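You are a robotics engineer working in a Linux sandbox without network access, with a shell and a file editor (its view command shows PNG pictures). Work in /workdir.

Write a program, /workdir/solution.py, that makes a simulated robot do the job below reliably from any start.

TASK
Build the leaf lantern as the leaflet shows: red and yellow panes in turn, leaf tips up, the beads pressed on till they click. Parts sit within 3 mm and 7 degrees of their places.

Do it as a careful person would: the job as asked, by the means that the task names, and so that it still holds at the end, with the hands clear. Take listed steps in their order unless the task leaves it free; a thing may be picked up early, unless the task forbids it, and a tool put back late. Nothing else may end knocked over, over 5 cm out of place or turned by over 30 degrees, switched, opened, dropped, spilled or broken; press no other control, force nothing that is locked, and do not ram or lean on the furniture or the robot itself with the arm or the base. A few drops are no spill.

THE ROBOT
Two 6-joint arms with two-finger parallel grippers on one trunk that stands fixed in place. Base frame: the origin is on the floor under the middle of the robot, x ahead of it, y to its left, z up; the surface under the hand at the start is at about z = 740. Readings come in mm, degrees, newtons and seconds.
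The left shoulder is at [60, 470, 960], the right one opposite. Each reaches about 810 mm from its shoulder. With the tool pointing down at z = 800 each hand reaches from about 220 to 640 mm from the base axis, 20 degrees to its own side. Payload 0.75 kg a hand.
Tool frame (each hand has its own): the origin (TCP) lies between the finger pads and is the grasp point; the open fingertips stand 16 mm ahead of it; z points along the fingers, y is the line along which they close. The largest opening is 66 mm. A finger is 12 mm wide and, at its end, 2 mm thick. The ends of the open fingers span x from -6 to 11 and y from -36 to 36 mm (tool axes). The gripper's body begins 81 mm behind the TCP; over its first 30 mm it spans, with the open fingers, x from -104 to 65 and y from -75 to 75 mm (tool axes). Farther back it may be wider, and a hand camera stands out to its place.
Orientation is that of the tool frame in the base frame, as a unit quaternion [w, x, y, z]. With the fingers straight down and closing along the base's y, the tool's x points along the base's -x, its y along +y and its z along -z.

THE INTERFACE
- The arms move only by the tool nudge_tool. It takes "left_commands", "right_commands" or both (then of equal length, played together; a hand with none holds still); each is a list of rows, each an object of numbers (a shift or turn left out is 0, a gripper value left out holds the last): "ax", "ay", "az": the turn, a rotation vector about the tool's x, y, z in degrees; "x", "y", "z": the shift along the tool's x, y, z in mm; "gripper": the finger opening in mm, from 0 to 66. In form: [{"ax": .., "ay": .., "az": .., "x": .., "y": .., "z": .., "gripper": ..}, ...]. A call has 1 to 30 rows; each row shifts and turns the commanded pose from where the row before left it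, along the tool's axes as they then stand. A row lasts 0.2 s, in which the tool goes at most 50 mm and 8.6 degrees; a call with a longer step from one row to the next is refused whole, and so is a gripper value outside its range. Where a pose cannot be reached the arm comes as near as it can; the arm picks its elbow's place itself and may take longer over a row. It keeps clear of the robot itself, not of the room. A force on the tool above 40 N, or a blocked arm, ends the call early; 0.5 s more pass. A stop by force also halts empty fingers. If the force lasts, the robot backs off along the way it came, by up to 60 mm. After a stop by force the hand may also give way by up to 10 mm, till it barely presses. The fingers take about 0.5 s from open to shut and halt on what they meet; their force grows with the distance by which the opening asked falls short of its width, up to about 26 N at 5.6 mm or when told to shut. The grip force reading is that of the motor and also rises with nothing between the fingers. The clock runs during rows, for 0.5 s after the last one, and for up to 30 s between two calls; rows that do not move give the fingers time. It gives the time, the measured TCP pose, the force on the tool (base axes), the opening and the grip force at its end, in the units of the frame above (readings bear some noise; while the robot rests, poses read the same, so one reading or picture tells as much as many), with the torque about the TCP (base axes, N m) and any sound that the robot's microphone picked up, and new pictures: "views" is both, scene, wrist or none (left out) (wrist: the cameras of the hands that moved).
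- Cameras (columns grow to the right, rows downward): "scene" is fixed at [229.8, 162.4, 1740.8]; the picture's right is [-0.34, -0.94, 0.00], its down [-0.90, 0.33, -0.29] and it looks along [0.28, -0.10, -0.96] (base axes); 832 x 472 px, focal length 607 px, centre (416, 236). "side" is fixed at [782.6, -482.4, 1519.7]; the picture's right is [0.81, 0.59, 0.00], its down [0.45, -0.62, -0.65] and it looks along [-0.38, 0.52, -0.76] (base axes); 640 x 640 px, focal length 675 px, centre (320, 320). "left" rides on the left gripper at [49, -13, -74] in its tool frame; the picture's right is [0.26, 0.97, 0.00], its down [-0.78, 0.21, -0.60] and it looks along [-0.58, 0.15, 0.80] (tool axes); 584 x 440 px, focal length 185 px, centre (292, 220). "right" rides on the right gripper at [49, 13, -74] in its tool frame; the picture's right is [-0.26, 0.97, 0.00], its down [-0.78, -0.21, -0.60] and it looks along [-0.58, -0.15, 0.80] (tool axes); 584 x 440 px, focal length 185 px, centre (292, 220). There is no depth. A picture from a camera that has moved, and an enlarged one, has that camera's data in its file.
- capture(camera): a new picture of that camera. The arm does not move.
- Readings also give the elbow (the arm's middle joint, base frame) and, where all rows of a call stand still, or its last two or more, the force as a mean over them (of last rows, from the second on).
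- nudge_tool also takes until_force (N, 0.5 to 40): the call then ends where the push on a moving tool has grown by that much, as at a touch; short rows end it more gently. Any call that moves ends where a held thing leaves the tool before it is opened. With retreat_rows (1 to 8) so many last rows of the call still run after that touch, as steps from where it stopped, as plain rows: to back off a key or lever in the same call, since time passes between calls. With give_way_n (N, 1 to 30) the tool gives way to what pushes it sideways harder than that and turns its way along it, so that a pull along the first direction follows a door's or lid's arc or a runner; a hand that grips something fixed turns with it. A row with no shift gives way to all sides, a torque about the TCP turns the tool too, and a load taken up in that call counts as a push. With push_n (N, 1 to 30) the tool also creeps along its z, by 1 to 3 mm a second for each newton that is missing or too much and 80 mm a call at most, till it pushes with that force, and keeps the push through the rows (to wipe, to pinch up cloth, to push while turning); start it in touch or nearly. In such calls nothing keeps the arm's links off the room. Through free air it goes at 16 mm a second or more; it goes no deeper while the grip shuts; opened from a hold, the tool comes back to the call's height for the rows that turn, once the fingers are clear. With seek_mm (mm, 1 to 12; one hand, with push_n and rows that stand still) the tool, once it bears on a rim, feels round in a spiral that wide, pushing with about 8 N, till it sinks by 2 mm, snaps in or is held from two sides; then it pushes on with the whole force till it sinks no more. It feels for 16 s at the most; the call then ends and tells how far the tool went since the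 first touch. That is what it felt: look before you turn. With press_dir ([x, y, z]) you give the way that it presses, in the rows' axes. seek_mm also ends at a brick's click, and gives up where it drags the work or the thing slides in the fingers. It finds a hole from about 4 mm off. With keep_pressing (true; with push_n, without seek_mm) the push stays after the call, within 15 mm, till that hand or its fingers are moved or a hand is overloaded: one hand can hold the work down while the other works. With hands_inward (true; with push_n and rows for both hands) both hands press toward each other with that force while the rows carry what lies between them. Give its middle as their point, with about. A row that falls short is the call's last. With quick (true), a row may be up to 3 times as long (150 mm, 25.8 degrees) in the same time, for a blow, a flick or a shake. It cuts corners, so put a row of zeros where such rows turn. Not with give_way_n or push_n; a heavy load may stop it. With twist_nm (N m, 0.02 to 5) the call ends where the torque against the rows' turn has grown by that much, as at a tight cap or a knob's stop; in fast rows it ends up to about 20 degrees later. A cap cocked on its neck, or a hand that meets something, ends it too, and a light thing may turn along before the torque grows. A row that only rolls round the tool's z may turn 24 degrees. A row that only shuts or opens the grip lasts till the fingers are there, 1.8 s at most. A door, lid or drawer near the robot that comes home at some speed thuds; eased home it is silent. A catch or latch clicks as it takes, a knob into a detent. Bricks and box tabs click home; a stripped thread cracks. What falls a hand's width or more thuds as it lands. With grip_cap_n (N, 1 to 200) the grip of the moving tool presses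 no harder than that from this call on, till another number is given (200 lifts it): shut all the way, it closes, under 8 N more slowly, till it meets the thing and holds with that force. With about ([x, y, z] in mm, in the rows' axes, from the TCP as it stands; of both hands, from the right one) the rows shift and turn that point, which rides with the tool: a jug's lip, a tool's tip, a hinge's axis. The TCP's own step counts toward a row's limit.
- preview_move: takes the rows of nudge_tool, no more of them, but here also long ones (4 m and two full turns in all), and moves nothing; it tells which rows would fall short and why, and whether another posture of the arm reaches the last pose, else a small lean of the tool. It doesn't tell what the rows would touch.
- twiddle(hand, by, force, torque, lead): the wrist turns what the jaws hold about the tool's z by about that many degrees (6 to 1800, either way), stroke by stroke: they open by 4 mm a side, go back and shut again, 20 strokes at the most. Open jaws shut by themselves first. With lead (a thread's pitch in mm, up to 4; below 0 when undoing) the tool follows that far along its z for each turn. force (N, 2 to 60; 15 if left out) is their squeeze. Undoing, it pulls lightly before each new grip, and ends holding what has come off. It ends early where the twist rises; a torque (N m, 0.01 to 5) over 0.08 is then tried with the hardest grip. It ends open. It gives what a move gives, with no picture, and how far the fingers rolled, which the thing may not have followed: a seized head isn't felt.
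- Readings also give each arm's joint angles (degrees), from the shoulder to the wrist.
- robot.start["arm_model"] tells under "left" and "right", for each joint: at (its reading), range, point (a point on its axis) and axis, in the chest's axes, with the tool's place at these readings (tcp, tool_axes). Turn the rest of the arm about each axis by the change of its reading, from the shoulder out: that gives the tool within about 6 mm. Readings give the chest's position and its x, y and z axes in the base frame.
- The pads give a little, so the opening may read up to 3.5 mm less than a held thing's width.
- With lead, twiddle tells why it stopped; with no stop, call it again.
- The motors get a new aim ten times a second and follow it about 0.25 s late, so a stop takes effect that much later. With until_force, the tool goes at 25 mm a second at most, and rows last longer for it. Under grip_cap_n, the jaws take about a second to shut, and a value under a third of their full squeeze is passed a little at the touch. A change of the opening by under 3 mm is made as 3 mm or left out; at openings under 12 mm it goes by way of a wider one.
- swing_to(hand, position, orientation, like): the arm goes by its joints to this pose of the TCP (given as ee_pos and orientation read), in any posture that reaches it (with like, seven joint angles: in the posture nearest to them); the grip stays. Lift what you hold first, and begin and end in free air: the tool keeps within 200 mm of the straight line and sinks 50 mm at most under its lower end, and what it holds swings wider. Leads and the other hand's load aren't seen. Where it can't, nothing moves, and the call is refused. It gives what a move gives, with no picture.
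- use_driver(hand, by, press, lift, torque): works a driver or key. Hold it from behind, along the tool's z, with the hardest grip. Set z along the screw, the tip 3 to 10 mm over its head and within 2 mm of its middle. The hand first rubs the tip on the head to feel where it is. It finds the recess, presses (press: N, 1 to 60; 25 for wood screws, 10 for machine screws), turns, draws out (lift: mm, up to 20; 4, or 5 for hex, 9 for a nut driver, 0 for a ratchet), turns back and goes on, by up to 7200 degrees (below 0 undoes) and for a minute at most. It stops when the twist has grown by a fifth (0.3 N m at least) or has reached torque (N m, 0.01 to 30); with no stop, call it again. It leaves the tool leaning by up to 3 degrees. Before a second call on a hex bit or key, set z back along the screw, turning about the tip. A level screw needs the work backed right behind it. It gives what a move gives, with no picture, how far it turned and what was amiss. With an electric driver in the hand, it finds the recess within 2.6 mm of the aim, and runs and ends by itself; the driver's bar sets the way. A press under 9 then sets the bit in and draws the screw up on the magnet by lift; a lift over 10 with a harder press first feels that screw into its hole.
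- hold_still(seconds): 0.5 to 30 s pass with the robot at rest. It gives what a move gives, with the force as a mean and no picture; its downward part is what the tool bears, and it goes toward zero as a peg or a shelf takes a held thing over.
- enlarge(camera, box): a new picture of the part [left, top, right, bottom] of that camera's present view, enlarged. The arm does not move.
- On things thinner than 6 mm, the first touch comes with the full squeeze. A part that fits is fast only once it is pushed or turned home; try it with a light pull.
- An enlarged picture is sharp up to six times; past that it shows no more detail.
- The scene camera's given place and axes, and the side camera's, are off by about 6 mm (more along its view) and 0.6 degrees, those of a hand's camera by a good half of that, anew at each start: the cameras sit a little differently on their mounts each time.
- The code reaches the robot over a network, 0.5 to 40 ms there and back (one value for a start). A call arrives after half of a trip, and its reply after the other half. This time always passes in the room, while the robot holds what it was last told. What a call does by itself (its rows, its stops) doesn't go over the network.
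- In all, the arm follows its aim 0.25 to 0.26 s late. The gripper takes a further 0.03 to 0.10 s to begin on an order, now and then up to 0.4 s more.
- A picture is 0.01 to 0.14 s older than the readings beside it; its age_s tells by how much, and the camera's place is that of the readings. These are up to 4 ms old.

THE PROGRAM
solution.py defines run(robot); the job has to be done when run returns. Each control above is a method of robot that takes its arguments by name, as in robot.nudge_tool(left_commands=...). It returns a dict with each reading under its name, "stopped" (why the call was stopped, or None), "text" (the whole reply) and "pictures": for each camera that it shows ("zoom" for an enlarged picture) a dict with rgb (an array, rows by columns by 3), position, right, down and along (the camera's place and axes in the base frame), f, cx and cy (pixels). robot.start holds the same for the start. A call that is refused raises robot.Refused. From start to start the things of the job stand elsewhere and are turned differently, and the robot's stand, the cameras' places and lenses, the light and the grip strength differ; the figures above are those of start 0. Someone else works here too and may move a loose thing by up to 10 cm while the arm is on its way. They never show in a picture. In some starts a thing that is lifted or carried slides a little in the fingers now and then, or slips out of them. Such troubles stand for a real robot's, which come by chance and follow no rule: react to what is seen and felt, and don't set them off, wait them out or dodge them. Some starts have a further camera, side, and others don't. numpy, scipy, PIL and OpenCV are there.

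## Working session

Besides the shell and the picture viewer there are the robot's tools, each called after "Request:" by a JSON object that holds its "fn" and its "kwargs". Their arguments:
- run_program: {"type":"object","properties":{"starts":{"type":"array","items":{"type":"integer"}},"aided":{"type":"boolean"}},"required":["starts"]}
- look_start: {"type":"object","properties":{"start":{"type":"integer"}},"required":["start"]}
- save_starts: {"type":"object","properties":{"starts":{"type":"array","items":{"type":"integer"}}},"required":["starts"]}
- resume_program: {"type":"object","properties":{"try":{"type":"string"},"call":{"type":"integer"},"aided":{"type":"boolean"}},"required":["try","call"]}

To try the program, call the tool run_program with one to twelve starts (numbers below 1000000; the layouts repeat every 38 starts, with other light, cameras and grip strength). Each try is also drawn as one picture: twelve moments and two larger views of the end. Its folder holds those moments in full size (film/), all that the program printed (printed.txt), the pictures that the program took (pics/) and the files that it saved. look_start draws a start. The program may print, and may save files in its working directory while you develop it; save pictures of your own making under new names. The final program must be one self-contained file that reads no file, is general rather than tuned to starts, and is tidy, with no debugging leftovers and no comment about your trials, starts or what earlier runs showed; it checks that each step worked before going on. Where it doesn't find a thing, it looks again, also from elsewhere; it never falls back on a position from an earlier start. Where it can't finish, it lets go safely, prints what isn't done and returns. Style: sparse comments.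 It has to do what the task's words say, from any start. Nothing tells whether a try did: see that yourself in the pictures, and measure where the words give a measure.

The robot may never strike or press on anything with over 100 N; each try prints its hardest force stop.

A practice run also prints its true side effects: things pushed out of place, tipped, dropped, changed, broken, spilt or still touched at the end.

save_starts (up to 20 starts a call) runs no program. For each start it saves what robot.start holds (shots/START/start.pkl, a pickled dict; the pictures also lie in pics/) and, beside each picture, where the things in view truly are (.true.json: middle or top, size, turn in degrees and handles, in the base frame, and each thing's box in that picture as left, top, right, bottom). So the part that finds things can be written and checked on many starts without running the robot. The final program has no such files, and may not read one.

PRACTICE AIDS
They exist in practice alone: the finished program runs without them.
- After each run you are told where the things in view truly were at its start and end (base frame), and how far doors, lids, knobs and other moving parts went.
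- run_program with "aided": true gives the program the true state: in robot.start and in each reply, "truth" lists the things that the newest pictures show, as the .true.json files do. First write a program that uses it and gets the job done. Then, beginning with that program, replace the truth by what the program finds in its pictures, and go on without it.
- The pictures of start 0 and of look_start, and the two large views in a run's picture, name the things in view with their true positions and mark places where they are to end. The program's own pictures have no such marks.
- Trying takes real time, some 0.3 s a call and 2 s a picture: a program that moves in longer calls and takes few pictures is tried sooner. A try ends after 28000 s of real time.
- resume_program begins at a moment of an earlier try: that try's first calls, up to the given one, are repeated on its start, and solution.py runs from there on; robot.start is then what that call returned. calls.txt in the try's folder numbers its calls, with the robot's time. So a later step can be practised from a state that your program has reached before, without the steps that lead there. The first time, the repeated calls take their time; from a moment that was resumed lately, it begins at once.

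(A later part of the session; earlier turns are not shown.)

```bash
cd /workdir; cat src/d_shapes.py src/e_sight.py
```

```text
# ---------------------------------------------------------------- shapes

def block(xs, ys, zs):
    return np.array(list(itertools.product(xs, ys, zs)), float)


def lathe(profile, n=20, phase=0.0):
    return np.concatenate([ring(r, z, n, phase) for r, z in profile])


def stack(outline, *levels):
    return np.concatenate([np.c_[outline[:, :2], np.full(len(outline), z)] for z in levels])


def triangle(side, corner, z=0.0):
    """A triangle with cut corners, one of them toward +x; the arguments are distances from its middle."""
    half = (2 * side - corner) / math.sqrt(3)
    return np.concatenate([apply(turn(EZ, a), [[corner, -half, z], [corner, half, z]]) for a in (0, 120, 240)])


def hexagon(flat, corner, z=0.0):
    """A hexagon with blunt corners toward multiples of 60 degrees."""
    half = 2 * flat - math.sqrt(3) * corner
    return np.concatenate([apply(turn(EZ, a), [[corner, -half, z], [corner, half, z]]) for a in range(0, 360, 60)])


class Solid:
    """A convex body. Its colour is one name, or a pair for its level faces and its sides."""

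    def __init__(self, pts, colour=None):
        hull = ConvexHull(pts)
        first, face = np.unique(np.round(hull.equations, 3) + 0.0, axis=0, return_index=True, return_inverse=True)[1:]
        self.planes, self.points, face = hull.equations[first], pts[hull.vertices], face.ravel()
        self.middle = (self.points.min(0) + self.points.max(0)) / 2
        self.radius = np.linalg.norm(self.points - self.middle, axis=1).max()
        level, side = colour if isinstance(colour, tuple) else (colour, colour)
        self.colours = [level if abs(n) > 0.99 else side for n in self.planes[:, 2]]
        self.edges = [(*pts[np.delete(hull.simplices[i], k)], face[i], face[j])
                      for i, around in enumerate(hull.neighbors) for k, j in enumerate(around) if face[i] != face[j]]
        self.facets = pts[hull.simplices]

    def distance(self, pts):
        return (self.planes[:, :3] @ pts.T + self.planes[:, 3:]).max(0)

    def hides(self, eye, pts, grow):
        """Which points the body, grown by so much, hides from eye."""
        rate = (pts - eye) @ self.planes[:, :3].T
        at = (grow - self.planes[:, :3] @ eye - self.planes[:, 3]) / np.where(np.abs(rate) < 1e-9, 1e-9, rate)
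        return np.maximum(np.where(rate < 0, at, 0).max(1), 0) < np.minimum(np.where(rate < 0, 1, at).min(1), 1)

    def skin(self, pitch):
        """Points all over its surface."""
        pts = [self.points]
        for a, b, c in self.facets:
            n = int(max(np.linalg.norm(d) for d in (a - b, b - c, c - a)) / pitch * 1.5) + 1
            i, j = np.nonzero(np.add.outer(np.arange(n + 1), np.arange(n + 1)) <= n)
            pts.append(a + np.outer(i / n, b - a) + np.outer(j / n, c - a))
        pts = np.concatenate(pts)
        free, tree, kept = np.ones(len(pts), bool), cKDTree(pts), []
        for i in np.argsort(-(np.abs(pts @ self.planes[:, :3].T + self.planes[:, 3]) < 0.01).sum(1), kind="stable"):
            if free[i]:
                kept.append(i)
                free[tree.query_ball_point(pts[i], pitch * 0.8)] = False
        return pts[kept]


class Cloud:
    """Surface points, each with the clearance that it needs beyond the margin asked for."""

    def __init__(self, pts, need=0.0):
        self.pts, self.need, self.tree = pts, need, cKDTree(pts)


class Obstacles:
    def __init__(self, solids):
        self.solids = [(solid, inv(T)) for solid, T in solids]
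        self.centres = np.array([apply(T, solid.middle) for solid, T in solids])
        self.radii = np.array([solid.radius for solid, _ in solids])

    def room(self, cloud, T, enough=30.0):
        least, gaps = enough, cloud.tree.query(apply(inv(T), self.centres))[0] - self.radii
        for i in np.argsort(gaps):
            if gaps[i] - 4 > least or least < -3:
                break
            solid, back = self.solids[i]
            least = min(least, (solid.distance(apply(back @ T, cloud.pts)) - cloud.need).min())
        return least


class Kind:
    """A kind of thing: convex bodies, and samples along the outlines of its patches of colour.

    Faces that are seen at a slant whose sine is under gloss mirror their surroundings.
    """

    def __init__(self, name, solids, marks=(), pitch=3.0, skip=None, gloss=0.0, least=1):
        self.name, self.solids, self.gloss = name, solids, gloss
        self.points = np.concatenate([s.points for s in solids])
        self.middle = (self.points.min(0) + self.points.max(0)) / 2
        self.radius = np.linalg.norm(self.points - self.middle, axis=1).max()
        self.cloud = Cloud(np.concatenate([s.skin(8) for s in solids]))
        rows = []

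        def add(a, b, inward, face, beyond, colour, pitch):
            n = max(int(np.linalg.norm(b - a) / pitch) + 1, least)
            for at in a + np.outer((np.arange(n) + 0.5) / n, b - a):
                if not (skip and skip(at)):
                    rows.append((at, unit(b - a), inward, face, beyond, colour))

        for s in solids:
            for a, b, f, g in s.edges:
                face, other = s.planes[f, :3], s.planes[g, :3]
                if s.colours[f]:
                    inward = unit(face * (face @ other) - other)
                    add(a, b, inward, face, other * (s.colours[f] == s.colours[g]), s.colours[f], pitch)
        for loop, face, colour in marks:
            for a, b in zip(loop, np.roll(loop, 1, 0)):
                out = unit(np.cross(b - a, face))
                add(a, b, out * np.sign(out @ (a - loop.mean(0))), face, np.zeros(3), colour, pitch * 0.7)
        if rows:
            self.at, self.along, self.inward, self.face, self.beyond, self.colour = map(np.array, zip(*rows))


PIN_RING, BASE_TOP, RECESS = 62.0, 29.0, 4.0
TENON, POST_TOP, PIN_TOP, ROOF_THICK = 12.0, 102.0, 117.0, 6.0
PANE_WIDE, PANE_HIGH, BEAD_HIGH, TABLE = 54.0, 88.0, 15.8, -9.0
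SPOKES = [turn(EZ, 60 * k) @ shift(PIN_RING) for k in range(6)]


def in_groove(p):
    radius, off = np.hypot(p[0], p[1]), wrap(math.degrees(math.atan2(p[1], p[0])) - 60, 120)
    return radius > 7 and abs(off) < 22 or radius < 7 and abs(p[2] - TENON) < 0.1


BASE = Kind("base", [Solid(stack(hexagon(71.0, 80.6), 0, BASE_TOP), ("wood", None))],
            [(apply(S @ turn(EZ, 180), triangle(4.15, 6.7, BASE_TOP)), EZ, "wood") for S in SPOKES], 6,
            skip=lambda p: p[2] < 1 or np.hypot(p[0], p[1]) > 79.5)
ROOF = Kind("roof", [Solid(stack(hexagon(67.4, 76.8), 0, ROOF_THICK), ("wood", None)),
                     Solid(lathe([(11, 6), (11, 21)]), "brown"),
                     Solid(lathe([(11, 21), (13, 24), (13, 29), (11, 31)]), "brown")],
            [(apply(S, ring(2.9, z, 8)), n, "wood") for S in SPOKES for z, n in ((0, -EZ), (ROOF_THICK, EZ))], 6,
            skip=lambda p: np.hypot(p[0], p[1]) > 75.5 or abs(p[2] - 21) < 0.1)
LIGHT = Kind("tea light", [Solid(lathe([(19, 0), (19, 17)], 24), ("white", None)),
                           Solid(lathe([(3, 17), (5, 25), (0.8, 38)], 8))])
POST = Kind("post", [Solid(lathe([(9.24, TENON), (9.24, POST_TOP)], 6, 30), "brown"),
                     Solid(np.r_[triangle(2.8, 4.55), stack(triangle(4.0, 6.5), 2.5, TENON)], "brown"),
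                     Solid(lathe([(2.5, POST_TOP), (2.5, PIN_TOP - 4), (0.8, PIN_TOP)], 12), "wood")],
            [(apply(turn(EZ, a), [(3.6, -1.85, POST_TOP), (9, -1.85, POST_TOP), (9, 1.85, POST_TOP), (3.6, 1.85, POST_TOP)]),
              EZ, "brown") for a in (60, 180, 300)], skip=in_groove)
PANE = Kind("pane", [Solid(np.r_[block((-0.8, 0.8), (-25.5, 25.5), (0,)),
                                 block((-1.5, 1.5), (-27, 27), (2.5, PANE_HIGH))], "black")],
            [(np.array([[x, -20, 7], [x, 20, 7], [x, 20, 81], [x, -20, 81]]), EX * np.sign(x), "black") for x in (-1.5, 1.5)],
            4, gloss=0.35, least=5)
BEAD = Kind("bead", [Solid(lathe([(6, 0), (7.8, 3), (7.8, 8), (7.5, 12), (5.5, BEAD_HIGH)], 16), ("any", "orange"))],
            pitch=2.0)
RACK = Kind("rack", [Solid(block((-28, 28), (-17, 17), (0, 13)))])
STAND = Kind("stand", [Solid(block((-7, 7), (-21, 21), (0, 13)))])
FOREARM = Kind("forearm", [Solid(lathe([(50, -45), (50, 320)], 8))])
TRUNK = [Solid(block((-200, x), (-650, 650), (600, z))) for x, z in ((185, 795), (140, 848))] + [
    Solid(lathe([(75, 800), (75, 1050)], 8) + (60, y, 0)) for y in (-470, 470)]


class Thing:
    def __init__(self, kind, T, colour=None):
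        self.kind, self.T, self.colour = kind, T, colour
        self.slot, self.sure = None, kind is not BEAD

    @property
    def middle(self):
        return apply(self.T, self.kind.middle)

    @property
    def solids(self):
        return [(solid, self.T) for solid in self.kind.solids]


def jaw(*sections):
    return np.concatenate([block((x0, x1), (y0, y1), (z,)) for x0, x1, y0, y1, z in sections])


class Hand:
    """The gripper's bodies in the tool's frame."""

    TIP, WAIST, HEEL = (-2.7, 7, 0, 2, 16), (-21, 18.5, 1, 21, -32), (-29, 29, 2, 27, -46)
    FINGER = Solid(jaw(TIP, HEEL, (-24, 24, 2, 27, -72)))
    FINGER_SEEN = [Solid(jaw(TIP, WAIST)), Solid(jaw(WAIST, HEEL, (-29, 29, 2, 27, -56), (-22, 22, 2, 27, -72)))]
    FINGER_SKIN = FINGER.skin(5)

    def __init__(self, side):
        y = -14 if side == "left" else 14
        self.body = [Solid(b) for b in (
            block((-23, 23), (-76, 76), (-100, -72)), block((-38, 30), (-28, 28), (-135, -78)),
            np.array([(x, w, z) for w in (-24, 24) for x, z in ((-36, -112), (-62, -106), (-98, -90), (-108, -94),
                                                                (-119, -122), (-80, -141), (-36, -134))], float),
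            lathe([(42, -135), (45, -225)], 8),
            np.r_[block((22,), (y - 4, y + 4), (-86, -78)), block((44, 64), (y - 12, y + 12), (-91, -72)), [[57, y, -68]]])]
        self.body_skin, self.clouds = np.concatenate([s.skin(11) for s in self.body]), {}

    @staticmethod
    def sides(opening):
        return [frame(np.diag([1.0, s, 1]), (0, s * opening / 2, 0)) for s in (-1, 1)]

    def cloud(self, opening):
        opening = round(opening)
        if opening not in self.clouds:
            pts = np.concatenate([apply(S, self.FINGER_SKIN) for S in self.sides(opening)] + [self.body_skin])
            self.clouds[opening] = Cloud(pts, np.clip(-pts[:, 2] / 20, 0, 4))
        return self.clouds[opening]

    def solids(self, T, opening):
        return [(self.FINGER, T @ S) for S in self.sides(opening)] + [(s, T) for s in self.body]

    def seen_solids(self, T, opening):
        return [(s, T @ S) for S in self.sides(opening) for s in self.FINGER_SEEN] + [(self.body[0], T)]


# ---------------------------------------------------------------- sight

Fit = collections.namedtuple("Fit", "T cov share count")
SCATTER = np.random.default_rng(0).normal(size=(1500, 6))


def doubt(shifts, turns, R=np.eye(3)):
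    """The covariance of a pose from its spreads, in mm and degrees, along the axes R."""
    root = np.kron(np.eye(2), R[:3, :3]) * np.r_[shifts, np.array(turns) * RAD]
    return root @ root.T + np.diag([1e-4] * 3 + [1e-8] * 3)


def hidden(eye, pts, solids, grow):
    out = np.zeros(len(pts), bool)
    rays = unit(pts - eye)
    for solid, T in solids:
        to = apply(T, solid.middle) - eye
        near = np.nonzero((to @ to - (rays @ to) ** 2 < (solid.radius + 1) ** 2) & ~out)[0]
        if len(near):
            out[near] = solid.hides(apply(inv(T), eye), apply(inv(T), pts[near]), grow)
    return out


def outline(view, things, blockers):
    """Points on the things' edges that the view shows: places, normals in the picture, and inner colours."""
    eye, parts = view.T[:3, 3], []
    for thing in things:
        kind, sight = thing.kind, unit(apply(inv(thing.T), eye) - thing.kind.at)
        facing = (kind.face * sight).sum(1)
        rows = (facing > 0) & ((kind.beyond * sight).sum(1) <= kind.gloss * (facing > kind.gloss))
        colour = np.where(facing > kind.gloss, kind.colour, "any")
        at = apply(thing.T, kind.at)
        rows = np.nonzero(rows & view.shows(view.project(at)))[0]
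        others = blockers + [s for t in things if t is not thing for s in t.solids]
        rows = rows[~hidden(eye, at[rows], thing.solids, -0.3) & ~hidden(eye, at[rows], others, 0.8)]
        R = thing.T[:3, :3].T
        parts.append((at[rows], kind.along[rows] @ R, kind.inward[rows] @ R, colour[rows]))
    at, along, inward, colour = map(np.concatenate, zip(*parts))
    px = view.project(at)
    normal = unit((view.project(at + along * 0.1) - px) @ [[0, 1], [-1, 0]] + 1e-12)
    normal *= np.where(((view.project(at + inward * 0.1) - px) * normal).sum(1) > 0, -1, 1)[:, None]
    return at, normal, colour


def crossings(view, px, normal, colour, reach):
    """Along each normal, the likeliest places where its colour ends, and how likely they are."""
    steps = np.arange(-reach - 3, reach + 4)
    rgb = view.colours(px[:, None] + steps[:, None] * normal[:, None])
    member = np.zeros(rgb.shape[:2])
    for name in set(colour):
        member[colour == name] = view.tint(name, rgb[colour == name])
    rgb = rgb.astype(np.float32)
    slope = np.linalg.norm(rgb[:, 2:] - rgb[:, :-2], axis=2)[:, 1:-1]
    before, here, after = slope[:, :-2], slope[:, 1:-1], slope[:, 2:]
    inner = np.maximum.reduce([member[:, :-6], member[:, 1:-5], member[:, 2:-4]])
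    outer = np.minimum(member[:, 6:], member[:, 5:-1])
    contrast = here / (rgb[:, 3:-3].mean(2) + 30)
    worth = (here >= before) * (here > after) * soft(contrast, 0.04, 0.2) * inner * (1 - 0.7 * outer)
    place = steps[3:-3] + np.clip((after - before) / (4 * here - 2 * before - 2 * after + 1e-6), -1, 1)
    best = np.argsort(-worth * (1 - 0.4 * np.abs(steps[3:-3]) / reach), 1)[:, :4]
    return np.take_along_axis(place, best, 1), np.take_along_axis(worth, best, 1)


def evidence(views, things, blockers, centre, search):
    """For each edge point: its shift by a change of pose, the crossings near it, and their noise, in pixels."""
    parts = []
    for view in views:
        at, normal, colour = outline(view, things, blockers)
        if len(at):
            p = view.local(at)
            grad = np.c_[normal, -(normal * p[:, :2]).sum(1) / p[:, 2]] * view.f / p[:, 2:] @ view.T[:3, :3].T
            J = np.c_[grad, np.cross(at - centre, grad)]
            noise = np.hypot(0.45, 0.18 * np.linalg.norm(grad, axis=1))
            reach = int(min(np.max(2.5 * np.sqrt(((J @ search) * J).sum(1)) + 3 * noise) + 2, 90))
            parts.append((J, *crossings(view, view.project(at), normal, colour, reach), noise))
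    return [np.concatenate(p) for p in zip(*parts)]


def fit(things, views, blockers, F, prior, rounds=3):
    """Move the things as one with the frame F, to where their outlines lie on the pictures' edges."""
    T, search, hold = F, prior, np.linalg.inv(prior)
    for n in range(rounds):
        moved = [Thing(t.kind, T @ inv(F) @ t.T) for t in things]
        found = evidence(views, moved, blockers, T[:3, 3], search)
        if not found or len(found[0]) < 8:
            return Fit(F, prior, 0.0, 0)
        J, place, worth, noise = found
        spread, gone = np.sqrt(((J @ search) * J).sum(1)), gap(F, T)
        step, rows, fineness = np.zeros(7), np.arange(len(J)), 0.3
        if np.median(spread / noise) > 3:
            some = rows[::1 + len(rows) // 160]
            for scale, fineness in ((1.2, 0.3), (0.35, 0.12)):
                trials = step[:6] + scale * SCATTER @ np.linalg.cholesky(search).T
                e = (place[some] - (trials @ J[some].T)[..., None]) / np.hypot(fineness * spread, 2 * noise)[some, None]
                score = (worth[some] / (1 + e * e)).max(2).mean(1)
                step[:6] = trials[np.argmax(score - 0.004 * (((trials + gone) @ hold) * (trials + gone)).sum(1))]
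        # The seventh unknown is how much larger than life blur and glare make things look.
        A = np.c_[J, np.ones(len(J))]
        for share in np.array([1, 1, 0.6, 0.6, 0.3, 0.3, 0, 0, 0]) * fineness:
            width = np.hypot(share * spread, 2 * noise)
            e = place - (A @ step)[:, None]
            weight = worth / (1 + (e / width[:, None]) ** 2) ** 2
            e, weight = e[rows, weight.argmax(1)], weight.max(1)
            w = weight / width ** 2
            H = (A.T * w) @ A + block_diag(hold, 4)
            step += np.linalg.solve(H, (A.T * w) @ e - np.r_[hold @ (gone + step[:6]), 4 * step[6]])
        T, cov = nudged(T, step[:6]), np.linalg.inv(H)[:6, :6]
        search = cov + prior * 0.03 / (n + 1) ** 2
    return Fit(T, cov, float(np.minimum(weight * 2, 1).mean()), len(J))


def mosaic(views, colour, z, xs, ys, known=()):
    """How much each place of a level has a colour, over the views that show it, and how well it is seen."""
    pts = np.stack([*np.meshgrid(xs, ys, indexing="ij"), np.full((len(xs), len(ys)), float(z))], -1)
    total, seen = np.zeros(pts.shape[:2]), np.zeros(pts.shape[:2])
    for view in views:
        px, covered = view.project(pts), np.zeros(view.size[::-1], np.uint8)
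        for solid, T in known:
            corners = apply(T, solid.points)
            if view.local(corners)[:, 2].min() > 5:
                cv2.fillConvexPoly(covered, cv2.convexHull(view.project(corners).round().astype(np.int32)), 1)
        cell = np.clip(px, 0, view.size - 1).astype(int)
        free = view.shows(px) & (cv2.dilate(covered, np.ones((3, 3), np.uint8))[cell[..., 1], cell[..., 0]] == 0)
        weight = free * np.minimum(1, 220 / np.linalg.norm(pts - view.T[:3, 3], axis=-1)) ** 3
        total += weight * view.tint(colour, view.colours(px))
        seen += weight
    return total / (seen + 0.05), seen


def peaks(score, xs, ys, apart, floor, most):
    score, found = score.copy(), []
    while score.max() > floor and len(found) < most:
        i, j = np.unravel_index(score.argmax(), score.shape)
        found.append((xs[i], ys[j], score[i, j]))
        score[np.hypot(*np.meshgrid(xs - xs[i], ys - ys[j], indexing="ij")) < apart] = 0
    return found
```

```bash
cd /workdir; cat src/f_bench.py
```

```text
# ---------------------------------------------------------------- the bench

# A way for a thing to rest. Its cues are colours (None for a pane's own) at heights, each with a radius.
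Posture = collections.namedtuple("Posture", "pose cues yaws")
ON_SIDE, OVER = turn(EY, -90), turn(EY, 180)
ALL_ROUND, SIXTH = range(0, 360, 30), range(0, 60, 15)
POSTURES = {
    BASE: [Posture(np.eye(4), [("wood", BASE_TOP, 35)], SIXTH)],
    POST: [Posture(shift(z=1), [("brown", z, 3) for z in (30, 55, 80, 100)], (0, 30))],
    ROOF: [Posture(np.eye(4), [("brown", 17, 6), ("brown", 29, 6), ("wood", ROOF_THICK, 25)], SIXTH)],
    LIGHT: [Posture(np.eye(4), [("white", 17, 9)], [0])],
    PANE: [Posture(np.eye(4), [(None, z, 3) for z in (40, 50, 75)], range(0, 180, 30))],
    BEAD: [Posture(np.eye(4), [("orange", 6, 4)], [0])],
}


def nearest_views(views, point, most=6):
    views = [v for v in views if v.shows(v.project(point))]
    return sorted(views, key=lambda v: np.linalg.norm(v.T[:3, 3] - point) / v.f)[:most]


def groove_heading(views, post):
    """A standing post's heading, from the three notches in its top."""
    pts, total = post.T[:3, 3] + ring(6, POST_TOP, 72), np.zeros(72)
    for view in nearest_views(views, pts.mean(0), 8):
        px, eye = view.project(pts), view.T[:3, 3]
        shown = view.shows(px) & ~hidden(eye, pts, post.solids[2:], 0.7)
        if shown.mean() > 0.6:
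            tone = tones(view.colours(px[None])[0])
            odd = np.minimum(np.linalg.norm(tone - np.median(tone[shown], 0), axis=1), 0.6)
            total += shown * (odd - odd[shown].mean()) * (view.f / np.linalg.norm(eye - pts[0])) ** 2
    return np.angle(total @ np.exp(15j * RAD * np.arange(72))) / 3 / RAD - 60


def hollowness(views, bead, height, outward):
    """How much darker the middle of a bead's end is than its rim, by each view that faces it, and how squarely."""
    for view in views:
        pts = apply(bead.T, np.r_[ring(1.2, height, 12), ring(4.3, height, 12)])
        facing = outward * bead.T[:3, 2] @ unit(view.T[:3, 3] - pts.mean(0))
        if facing > 0.25 and view.shows(view.project(pts)).all():
            light = tones(view.colours(view.project(pts)[None])[0])[:, 2]
            yield np.median(light[12:]) - np.median(light[:12]), facing


class Bench:
    """What is known of the mat and the things on it."""

    def __init__(self, views, trunk):
        xs, ys = np.arange(150, 800, 3.0), np.arange(-700, 800, 3.0)
        labels, count = ndimage.label(ndimage.binary_opening(mosaic(views, "green", 0, xs, ys)[0] > 0.5))
        if not count:
            raise Trouble("the mat was not found")
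        i, j = np.nonzero(labels == np.argmax(np.bincount(labels[labels > 0])))
        self.low, self.high = np.array([xs[i.min()], ys[j.min()]]), np.array([xs[i.max()], ys[j.max()]])
        (x0, y0), (x1, y1) = self.low - 2, self.high + 2
        leaflet = np.r_[block((x1 + 10, x1 + 300), (y0, y1), (TABLE,)), block((x1 + 165, x1 + 300), (y0, y1), (270,))]
        self.fixed = trunk + [(Solid(pts), np.eye(4)) for pts in (
            block((x0, x1), (y0, y1), (-60, 0)), block((-400, 900), (-900, 900), (-200, TABLE)), leaflet,
            block((x0, x1 + 100), (y1 + 45, y1 + 700), (TABLE, 40)))]
        self.things = []

    def grounds(self, xy, unsure=0.0):
        """The levels on which a thing may stand there."""
        inside = min((xy[:2] - self.low).min(), (self.high - xy[:2]).min()) + 1
        return [z for z, possible in ((0.0, inside >= -unsure), (TABLE, inside < unsure)) if possible]

    def all(self, kind, colour=None):
        return [t for t in self.things if t.kind is kind and colour in (None, t.colour)]

    def solids(self, *but):
        return [s for t in self.things if t not in but for s in t.solids]

    def refit(self, thing, views, shifts, turns, blockers=()):
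        middle = shift(*thing.middle)
        found = fit([thing], views, self.solids(thing) + list(blockers), middle, doubt(shifts, turns))
        return found._replace(T=found.T @ inv(middle) @ thing.T)

    def pose_bead(self, bead, views):
        """Fit a bead that may stand either way up or lie; its hole tells its foot. Also how clear that is."""
        centred = shift(z=-BEAD_HIGH / 2)
        bead.T = self.refit(bead, views, (4, 4, 4), (0, 0, 0)).T
        middle = shift(*bead.middle)
        fits = []
        for R in [np.eye(4), OVER] + [turn(EZ, yaw) @ ON_SIDE for yaw in ALL_ROUND]:
            bead.T = middle @ R @ centred
            fits.append(self.refit(bead, views, (1, 1, 1), (9, 9, 9)))
        bead.T = max(fits, key=lambda f: f.share).T
        votes = [outward * facing * (0.35 - min(darker, 0.7)) for height, outward in ((0, -1), (BEAD_HIGH, 1))
                 for darker, facing in hollowness(views, bead, height, outward)]
        if sum(votes) < 0:
            bead.T = bead.T @ inv(centred) @ OVER @ centred
        found = self.refit(bead, views, (1, 1, 1), (6, 6, 6))
        bead.T = found.T
        axis = found.T[:3, 2]
        steady = EZ * np.sign(axis[2]) if abs(axis[2]) > 0.98 else unit(axis * (1, 1, 0)) if abs(axis[2]) < 0.15 else axis
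        bead.T = shift(*bead.middle) @ frame(rot(np.cross(axis, steady)) @ found.T[:3, :3]) @ centred
        return found.share, abs(sum(votes))

    def find(self, views, kind, wanted, colour=None, good=0.42):
        """Things of a kind, not known yet, that the views show."""
        xs, ys = (np.arange(a - 80, b + 80, 2.0) for a, b in zip(self.low, self.high))
        region = np.outer((xs > self.low[0] - 50) & (xs < self.high[0] + 15), (ys > self.low[1] - 60) & (ys < self.high[1] + 45))
        found = []
        for posture in POSTURES[kind]:
            score = np.prod([ndimage.gaussian_filter(mosaic(views, name or colour, z, xs, ys, self.solids())[0], radius / 2)
                             for name, z, radius in posture.cues], 0) ** (1 / len(posture.cues))
            size = posture.cues[0][2]
            score = (score - ndimage.gaussian_filter(score, size * 2)) * region
            for x, y, value in peaks(score, xs, ys, 10 + size, 0.12, 2 * wanted + 5):
                if len(found) == wanted:
                    break
                tries = [Thing(kind, upright((x, y, z), yaw) @ posture.pose, colour)
                         for yaw in posture.yaws for z in self.grounds(np.array([x, y]), 12)]
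                near = nearest_views(views, tries[0].middle)
                spread, tilt = 2 + size / 3, 1.5 * (kind is PANE)
                best = max((self.refit(t, near, (spread, spread, 0), (tilt, tilt, 10 * (len(posture.yaws) > 1))) for t in tries),
                           key=lambda f: f.share)
                thing = Thing(kind, best.T, colour)
                if kind is POST and lean(thing.T) < 10:
                    thing.T = upright(thing.T[:3, 3], groove_heading(views, thing))
                    thing.T = self.refit(thing, near, (0.5, 0.5, 0), (0, 0, 7)).T
                P('   cand',kind.name,x,y,round(value,2),best.T[:3,3],round(heading(thing.T)),round(best.share,2),best.count)  # dev
                if best.share > good and not any(np.linalg.norm(t.middle - thing.middle) < 13 for t in self.things):
                    found.append(thing)
                    self.things.append(thing)
        return found

    def add_holders(self):
        """The racks and stands under the posts and panes."""
        posts = self.all(POST)
        for post in posts:
            to = min((p.middle - post.middle for p in posts if p is not post), key=np.linalg.norm, default=EY)
            self.things.append(Thing(RACK, upright(post.T[:3, 3], math.degrees(math.atan2(to[1], to[0])))))
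        self.things += [Thing(STAND, pane.T) for pane in self.all(PANE)]
```

```bash
cd /workdir; cat src/g_plan.py src/h_moves.py
```

```text
# ---------------------------------------------------------------- planning

# A grasp's pose is the tool's in the thing's frame.
Grasp = collections.namedtuple("Grasp", "pose width opening cost")
# The fitting: how high over its place the part meets its seat, how high it is clear of it, how far it may slide home.
Handling = collections.namedtuple("Handling", "grasps turns entry clear drops lift hands")
Step = collections.namedtuple("Step", "verb arm grasp T drop", defaults=[0])
STAND_OFF, ROOMY, TRANSFER = 45.0, 16.0, 5.0


def grasps(points, yaws, tilts, width, opening, pad, cost=0.0):
    return [Grasp(pointing(p, yaw, tilt) @ shift(-pad[0], 0, -pad[1]), width, opening, cost + 0.2 * i + abs(tilt) / 90)
            for i, p in enumerate(points) for yaw in yaws for tilt in tilts]


def turns(count):
    return np.array([turn(EZ, 360 * k / count) for k in range(count)])


TILTS = (0, 15, 30, 42, 52, 62)
HANDLING = {
    LIGHT: Handling(grasps([(0, 0, 13)], [0], TILTS[:5], 38, 54, (3, 12)), turns(24), RECESS, RECESS + 5, [0], 15, False),
    POST: Handling(grasps([(0, 0, 85), (0, 0, 60), (0, 0, 32)], [30, 90], TILTS + (-25, 90, -90), 16, 32, (1.5, 5)),
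                   turns(3), TENON, TENON + 5, [0], 20, True),
    PANE: Handling(grasps([(0, 0, 76), (0, 13, 78), (0, -14, 74), (0, -16, 40), (0, -16, 20)], [90], TILTS + (-25, 90), 3, 18, (2, 8))
                   + grasps([(0, 0, 77), (0, 0, 45), (0, 0, 22)], [0], TILTS + (90, -90), PANE_WIDE, 66, (2, 10), 1.0),
                   turns(2), POST_TOP - TENON, PIN_TOP - TENON + 5, [0, 8, 16, 24, 32, 40, 48], 20, True),
    ROOF: Handling(grasps([(0, 0, 26.5)], [0, 15, 30, 45], TILTS[:5], 26, 46, (2, 7)),
                   turns(6), PIN_TOP - POST_TOP, PIN_TOP - POST_TOP + 6, [0], 15, False),
    BEAD: Handling(grasps([(0, 0, BEAD_HIGH / 2)], [0], range(-165, 181, 15), 15.6, 29, (2.5, 12.5)),
                   turns(24), PIN_TOP - POST_TOP - ROOF_THICK, PIN_TOP - POST_TOP - ROOF_THICK + 5, [0], 15, False),
}


def strain(q):
    """How ill a posture suits fine work."""
    q = np.degrees(q)
    return 1.5 * soft(q[2], 55, 15) ** 2 + 1.5 * soft(q[4], 45, 12) ** 2 + abs(q[3]) / 150 + abs(q[5]) / 300


def awkward(tool):
    """A cost for slanted fingers, more so with the camera on their upper side."""
    return 1.2 * abs(tool[2, 0]) ** 2 + 2.5 * max(tool[2, 0], 0) + 8 * abs(tool[2, 1])


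def wrist_within(arm, tools, reach=597):
    wrists = tools[..., :3, :3] @ arm.chain.wrist_in_tool + tools[..., :3, 3]
    return np.linalg.norm(wrists - apply(arm.cal.stand(), arm.chain.shoulder), axis=-1) < reach


def postures(arm, grasp, kind, T, rise):
    """The thing's like-looking poses at T that the arm reaches with this grasp, also that much higher; best first."""
    poses, found = T @ HANDLING[kind].turns, []
    tools = poses @ grasp.pose
    fine = (tools[:, 2, 2] < -0.4) & (np.abs(tools[:, 2, 1]) < 0.2) & wrist_within(arm, raised(tools, rise))
    for pose, tool in zip(poses[fine], tools[fine]):
        low, high = arm.reachable(tool), arm.reachable(raised(tool, rise))
        if low is not None and high is not None:
            found.append((max(strain(low), strain(high)) + awkward(tool), pose))
    return sorted(found, key=lambda f: f[0])


def tightness(arm, grasp, tool, rise, obstacles):
    """A cost for little room round the hand as it opens, backs off or rises; None if there is none."""
    least = 6.0
    for opening, T in ([(grasp.opening, tool @ shift(z=-d)) for d in (0, 15, 30, STAND_OFF)]
                       + [(grasp.width, raised(tool, z)) for z in (0, 12, rise)]):
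        least = obstacles.room(arm.hand.cloud(opening), T, least)
        if least < 1:
            return None
    return (6 - least) / 4


def taking(arm, grasp, kind, T, obstacles):
    """The best way to take up or set down a thing at T with this grasp: its cost and the thing's pose."""
    best = None
    for cost, pose in postures(arm, grasp, kind, T, HANDLING[kind].lift):
        if best is None or cost + 0.4 < best[0]:
            tight = tightness(arm, grasp, pose @ grasp.pose, HANDLING[kind].lift, obstacles)
            if tight is not None and (best is None or cost + tight < best[0]):
                best = cost + tight, pose
    return best


def fitting(arm, grasp, kind, T, obstacles):
    """The best way to fit a part at T with this grasp: its cost, the part's pose, and how far it slides home."""
    best, handling = None, HANDLING[kind]
    for cost, pose in postures(arm, grasp, kind, T, handling.clear):
        for drop in handling.drops:
            if best is None or cost + drop / 20 + 0.4 < best[0]:
                tight = tightness(arm, grasp, raised(pose @ grasp.pose, drop), handling.clear - drop, obstacles)
                if tight is not None and (best is None or cost + drop / 20 + tight < best[0]):
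                    best = cost + drop / 20 + tight, pose, drop
    return best and (best[0] + grasp.cost, *best[1:])


def handing(giver, held, taker, grasp, kind):
    """The best meeting of two hands on a thing: its cost, the giver's pose, and the thing's as the taker sees it."""
    best, sign = None, 1 if giver.side == "left" else -1
    hand = Obstacles(giver.hand.solids(np.eye(4), held.opening))
    for twist in HANDLING[kind].turns:
        across = inv(held.pose) @ twist @ grasp.pose
        room = hand.room(taker.hand.cloud(grasp.opening), across, 24)
        if room < 12 or hand.room(taker.hand.cloud(grasp.opening), across @ shift(z=-25), 24) < 12:
            continue
        tools = np.array([pointing((x, sign * 10, 250), -sign * yaw, tilt)
                          for x in (330, 400) for yaw in (20, 50, 80) for tilt in (0, 25, 50)])
        for tool in tools[wrist_within(giver, tools, 585) & wrist_within(taker, tools @ across, 585)]:
            qs = giver.reachable(tool), taker.reachable(tool @ across), taker.reachable(tool @ across @ shift(z=-STAND_OFF))
            if all(q is not None for q in qs) and (tool @ across)[2, 2] < -0.2:
                cost = (strain(qs[0]) + strain(qs[1])) / 2 + (24 - room) / 6
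                if best is None or cost < best[0]:
                    best = cost, tool, tool @ inv(held.pose) @ twist
    return best


def rests(bench, arms, thing):
    """Poses in which a thing can be set down on a free part of the mat, to be taken anew."""
    size, rim = thing.kind.radius, 30 + thing.kind.radius
    xs, ys = (np.arange(a + rim, b - rim, 10.0) for a, b in zip(bench.low, bench.high))
    spots = np.array([(x, y, 6) for x in xs for y in ys])
    free = np.min([solid.distance(apply(inv(T), spots)) for solid, T in bench.solids(thing)], 0) - size
    far = [np.linalg.norm(spots - apply(arm.cal.stand(), arm.chain.shoulder), axis=1) for arm in arms]
    for distance in (np.maximum(*far), *far):
        for spot in spots[free > 15][np.argsort((np.maximum(distance, 430) - 2 * np.minimum(free, 65))[free > 15])[:1]]:
            yield shift(*spot[:2])
            if thing.kind is BEAD:
                yield from (upright((*spot[:2], 7.8), yaw) @ ON_SIDE @ shift(z=-BEAD_HIGH / 2) for yaw in ALL_ROUND)


def route(bench, arms, things, goal):
    """The cheapest steps that bring one of the things to the goal, by way of the other hand or the mat if need be."""
    kind, handling = things[0].kind, HANDLING[things[0].kind]
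    holder = next((arm for arm in arms if arm.thing in things), None)
    options = handling.grasps + ([holder.grasp._replace(pose=inv(holder.hold))] if holder else [])
    holds = [(arm, i) for arm in arms for i in range(len(handling.grasps))]
    around = functools.cache(lambda thing: Obstacles(bench.fixed + bench.solids(thing)))
    spots = functools.cache(lambda thing: list(rests(bench, arms, thing)))
    fits = functools.cache(lambda arm, i: fitting(arm, options[i], kind, goal, around(holder and holder.thing)))
    takes = functools.cache(lambda thing, spot, arm, i: taking(
        arm, options[i], kind, thing.T if spot is None else spots(thing)[spot], around(thing)))
    least = min([fits(*hold)[0] for hold in holds if fits(*hold)], default=None)
    if least is None:
        return None
    queue, count, done = [], itertools.count(), set()

    def rest_of(state):
        hold = state[1:] if isinstance(state[1], Arm) else None
        return 0 if state[1] == "goal" else least if not hold else min((fits(*hold) or [99])[0], least + TRANSFER)

    def push(cost, state, steps, work=None):
        if state not in done:
            heapq.heappush(queue, (cost + rest_of(state), next(count), cost, state, steps, work))

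    def take(thing, spot, arm, i):
        found = takes(thing, spot, arm, i)
        return found and (found[0], [Step("take", arm, options[i], found[1])])

    def set_down(thing, spot, arm, i):
        found = takes(thing, spot, arm, i)
        return found and (found[0], [Step("rest", arm, options[i], found[1])])

    def hand_over(arm, i, j):
        found = handing(arm, options[i], arm.other, options[j], kind)
        return found and (found[0], [Step("offer", arm, options[i], found[1]), Step("take", arm.other, options[j], found[2])])

    for thing in [holder.thing] if holder else things:
        push(0, (thing, holder, len(options) - 1) if holder else (thing, None), [])
    while queue:
        _, _, cost, state, steps, work = heapq.heappop(queue)
        if state in done or cost > 4 * TRANSFER + 12:
            continue
        if work:
            found = work()
            if found:
                push(cost + found[0], state, steps + found[1])
            continue
        done.add(state)
        thing, where = state[:2]
        if where == "goal":
            return thing, steps, cost
        if not isinstance(where, Arm):
            for arm, i in holds:
                push(cost, (thing, arm, i), steps, functools.partial(take, thing, where, arm, i))
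            continue
        arm, i = state[1:]
        if fits(arm, i):
            push(cost + fits(arm, i)[0], (thing, "goal"), steps + [Step("fit", arm, options[i], *fits(arm, i)[1:])])
        if handling.hands:
            for j in range(len(handling.grasps)):
                push(cost + TRANSFER, (thing, arm.other, j), steps, functools.partial(hand_over, arm, i, j))
        else:
            for spot in range(len(spots(thing))):
                push(cost + TRANSFER, (thing, spot), steps, functools.partial(set_down, thing, spot, arm, i))


# ---------------------------------------------------------------- moving about

SIGHTS = [(0, 0), (0, 30), (0, 55), (25, 0), (20, 40), (35, 35)]


def room(arm, T, obstacles, opening, enough=ROOMY + 1):
    least = obstacles.room(arm.hand.cloud(opening), T, enough)
    return obstacles.room(arm.thing.kind.cloud, T @ arm.hold, least) if arm.thing else least


def inward(arm, T):
    return unit((apply(arm.cal.stand(), arm.chain.shoulder) - T[:3, 3]) * (1, 1, 0))


def way_out(arm, T, obstacles, opening):
    """A pose with room all round that a straight line from T reaches."""
    start = room(arm, T, obstacles, opening)
    if start >= ROOMY:
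        return T
    ways = [EZ, -T[:3, 2]] + [unit(EZ + k * inward(arm, T)) for k in (0.4, 1, 2.5)]
    for slack in (0, 3):
        for way in ways:
            for far in range(6, 220, 6):
                end = shift(*way * far) @ T
                here = room(arm, end, obstacles, opening)
                if here < min(start, 4) - 0.5 - slack or arm.reachable(end, 9, 7) is None:
                    break
                if here >= ROOMY:
                    return end
    raise Trouble("the %s hand has no free way" % arm.side)


def way_between(arm, A, B, obstacles, opening):
    """Joint angles from one roomy pose to another, over what lies between."""
    def aside(T, up, back):
        for pull in range(0, 240, 30):
            q = arm.reachable(shift(*up * EZ + pull * inward(arm, T)) @ T @ shift(z=-back))
            if q is not None:
                return [q]
        return []

    a, b = arm.reachable(A, 3, 2), arm.reachable(B, 3, 2)
    if a is not None and b is not None:
        for up, back in ((0, 0), (35, 0), (70, 0), (0, 70), (110, 0), (60, 90), (170, 0), (0, 150), (240, 0)):
            for first, last in ((0, 0),) if up + back == 0 else ((0, 1), (1, 0), (1, 1)):
                stations = [a] + aside(A, up, back) * first + aside(B, up, back) * last + [b]
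                checks = (q for p, r in zip(stations, stations[1:])
                          for q in np.linspace(p, r, 2 + int(np.abs(r - p) @ (40, 40, 25, 15, 18, 8))))
                if all(room(arm, arm.cal.tool(q), obstacles, opening) > ROOMY - 3 for q in checks):
                    return [q for p, r in zip(stations, stations[1:]) for q in arm.curved(p, r)]
    raise Trouble("the %s hand finds no way there" % arm.side)


def vantage(arms, obstacles, pts, distances, dislike):
    """An arm and a pose that show these points; dislike gives a cost for each direction from them to the eye."""
    found, point = [], pts.mean(0)
    for arm, yaw, (tilt, ahead), far in itertools.product(arms, range(0, 360, 20), SIGHTS, distances):
        T = pointing(point, yaw, tilt) @ shift(far * math.sin(ahead * RAD), 0, -far * math.cos(ahead * RAD))
        q = arm.reachable(T, 25, 20) if wrist_within(arm, T) else None
        if q is not None:
            eye = (T @ arm.cal.lens())[:3, 3]
            found.append((strain(q) + tilt / 60 + far / 80 + 0.5 * arm.parked + dislike(unit(eye - point)), arm, T, q, eye))
    solids = [(solid, inv(back)) for solid, back in obstacles.solids if solid.distance(apply(back, [point]))[0] > 0]
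    best = None
    for cost, arm, T, q, eye in sorted(found, key=lambda f: f[0]):
        if best is not None and cost > best[0]:
            break
        cost += 6 * hidden(eye, pts, solids, 0).mean()
        if best is None or cost < best[0]:
            if room(arm, T, obstacles, 66) >= ROOMY and obstacles.room(FOREARM.cloud, arm.forearm(q), 11) > 10:
                best = cost, arm, T
    return best and best[1:]


def unlike(sights, elevation=55):
    """A dislike of views like earlier ones, and of those much steeper or flatter than this."""
    def cost(sight):
        alike = max([soft(sight @ other, 0.4, 1) for other in sights], default=0)
        return 4 * alike + abs(math.degrees(math.asin(sight[2])) - elevation) / 25
    return cost
```

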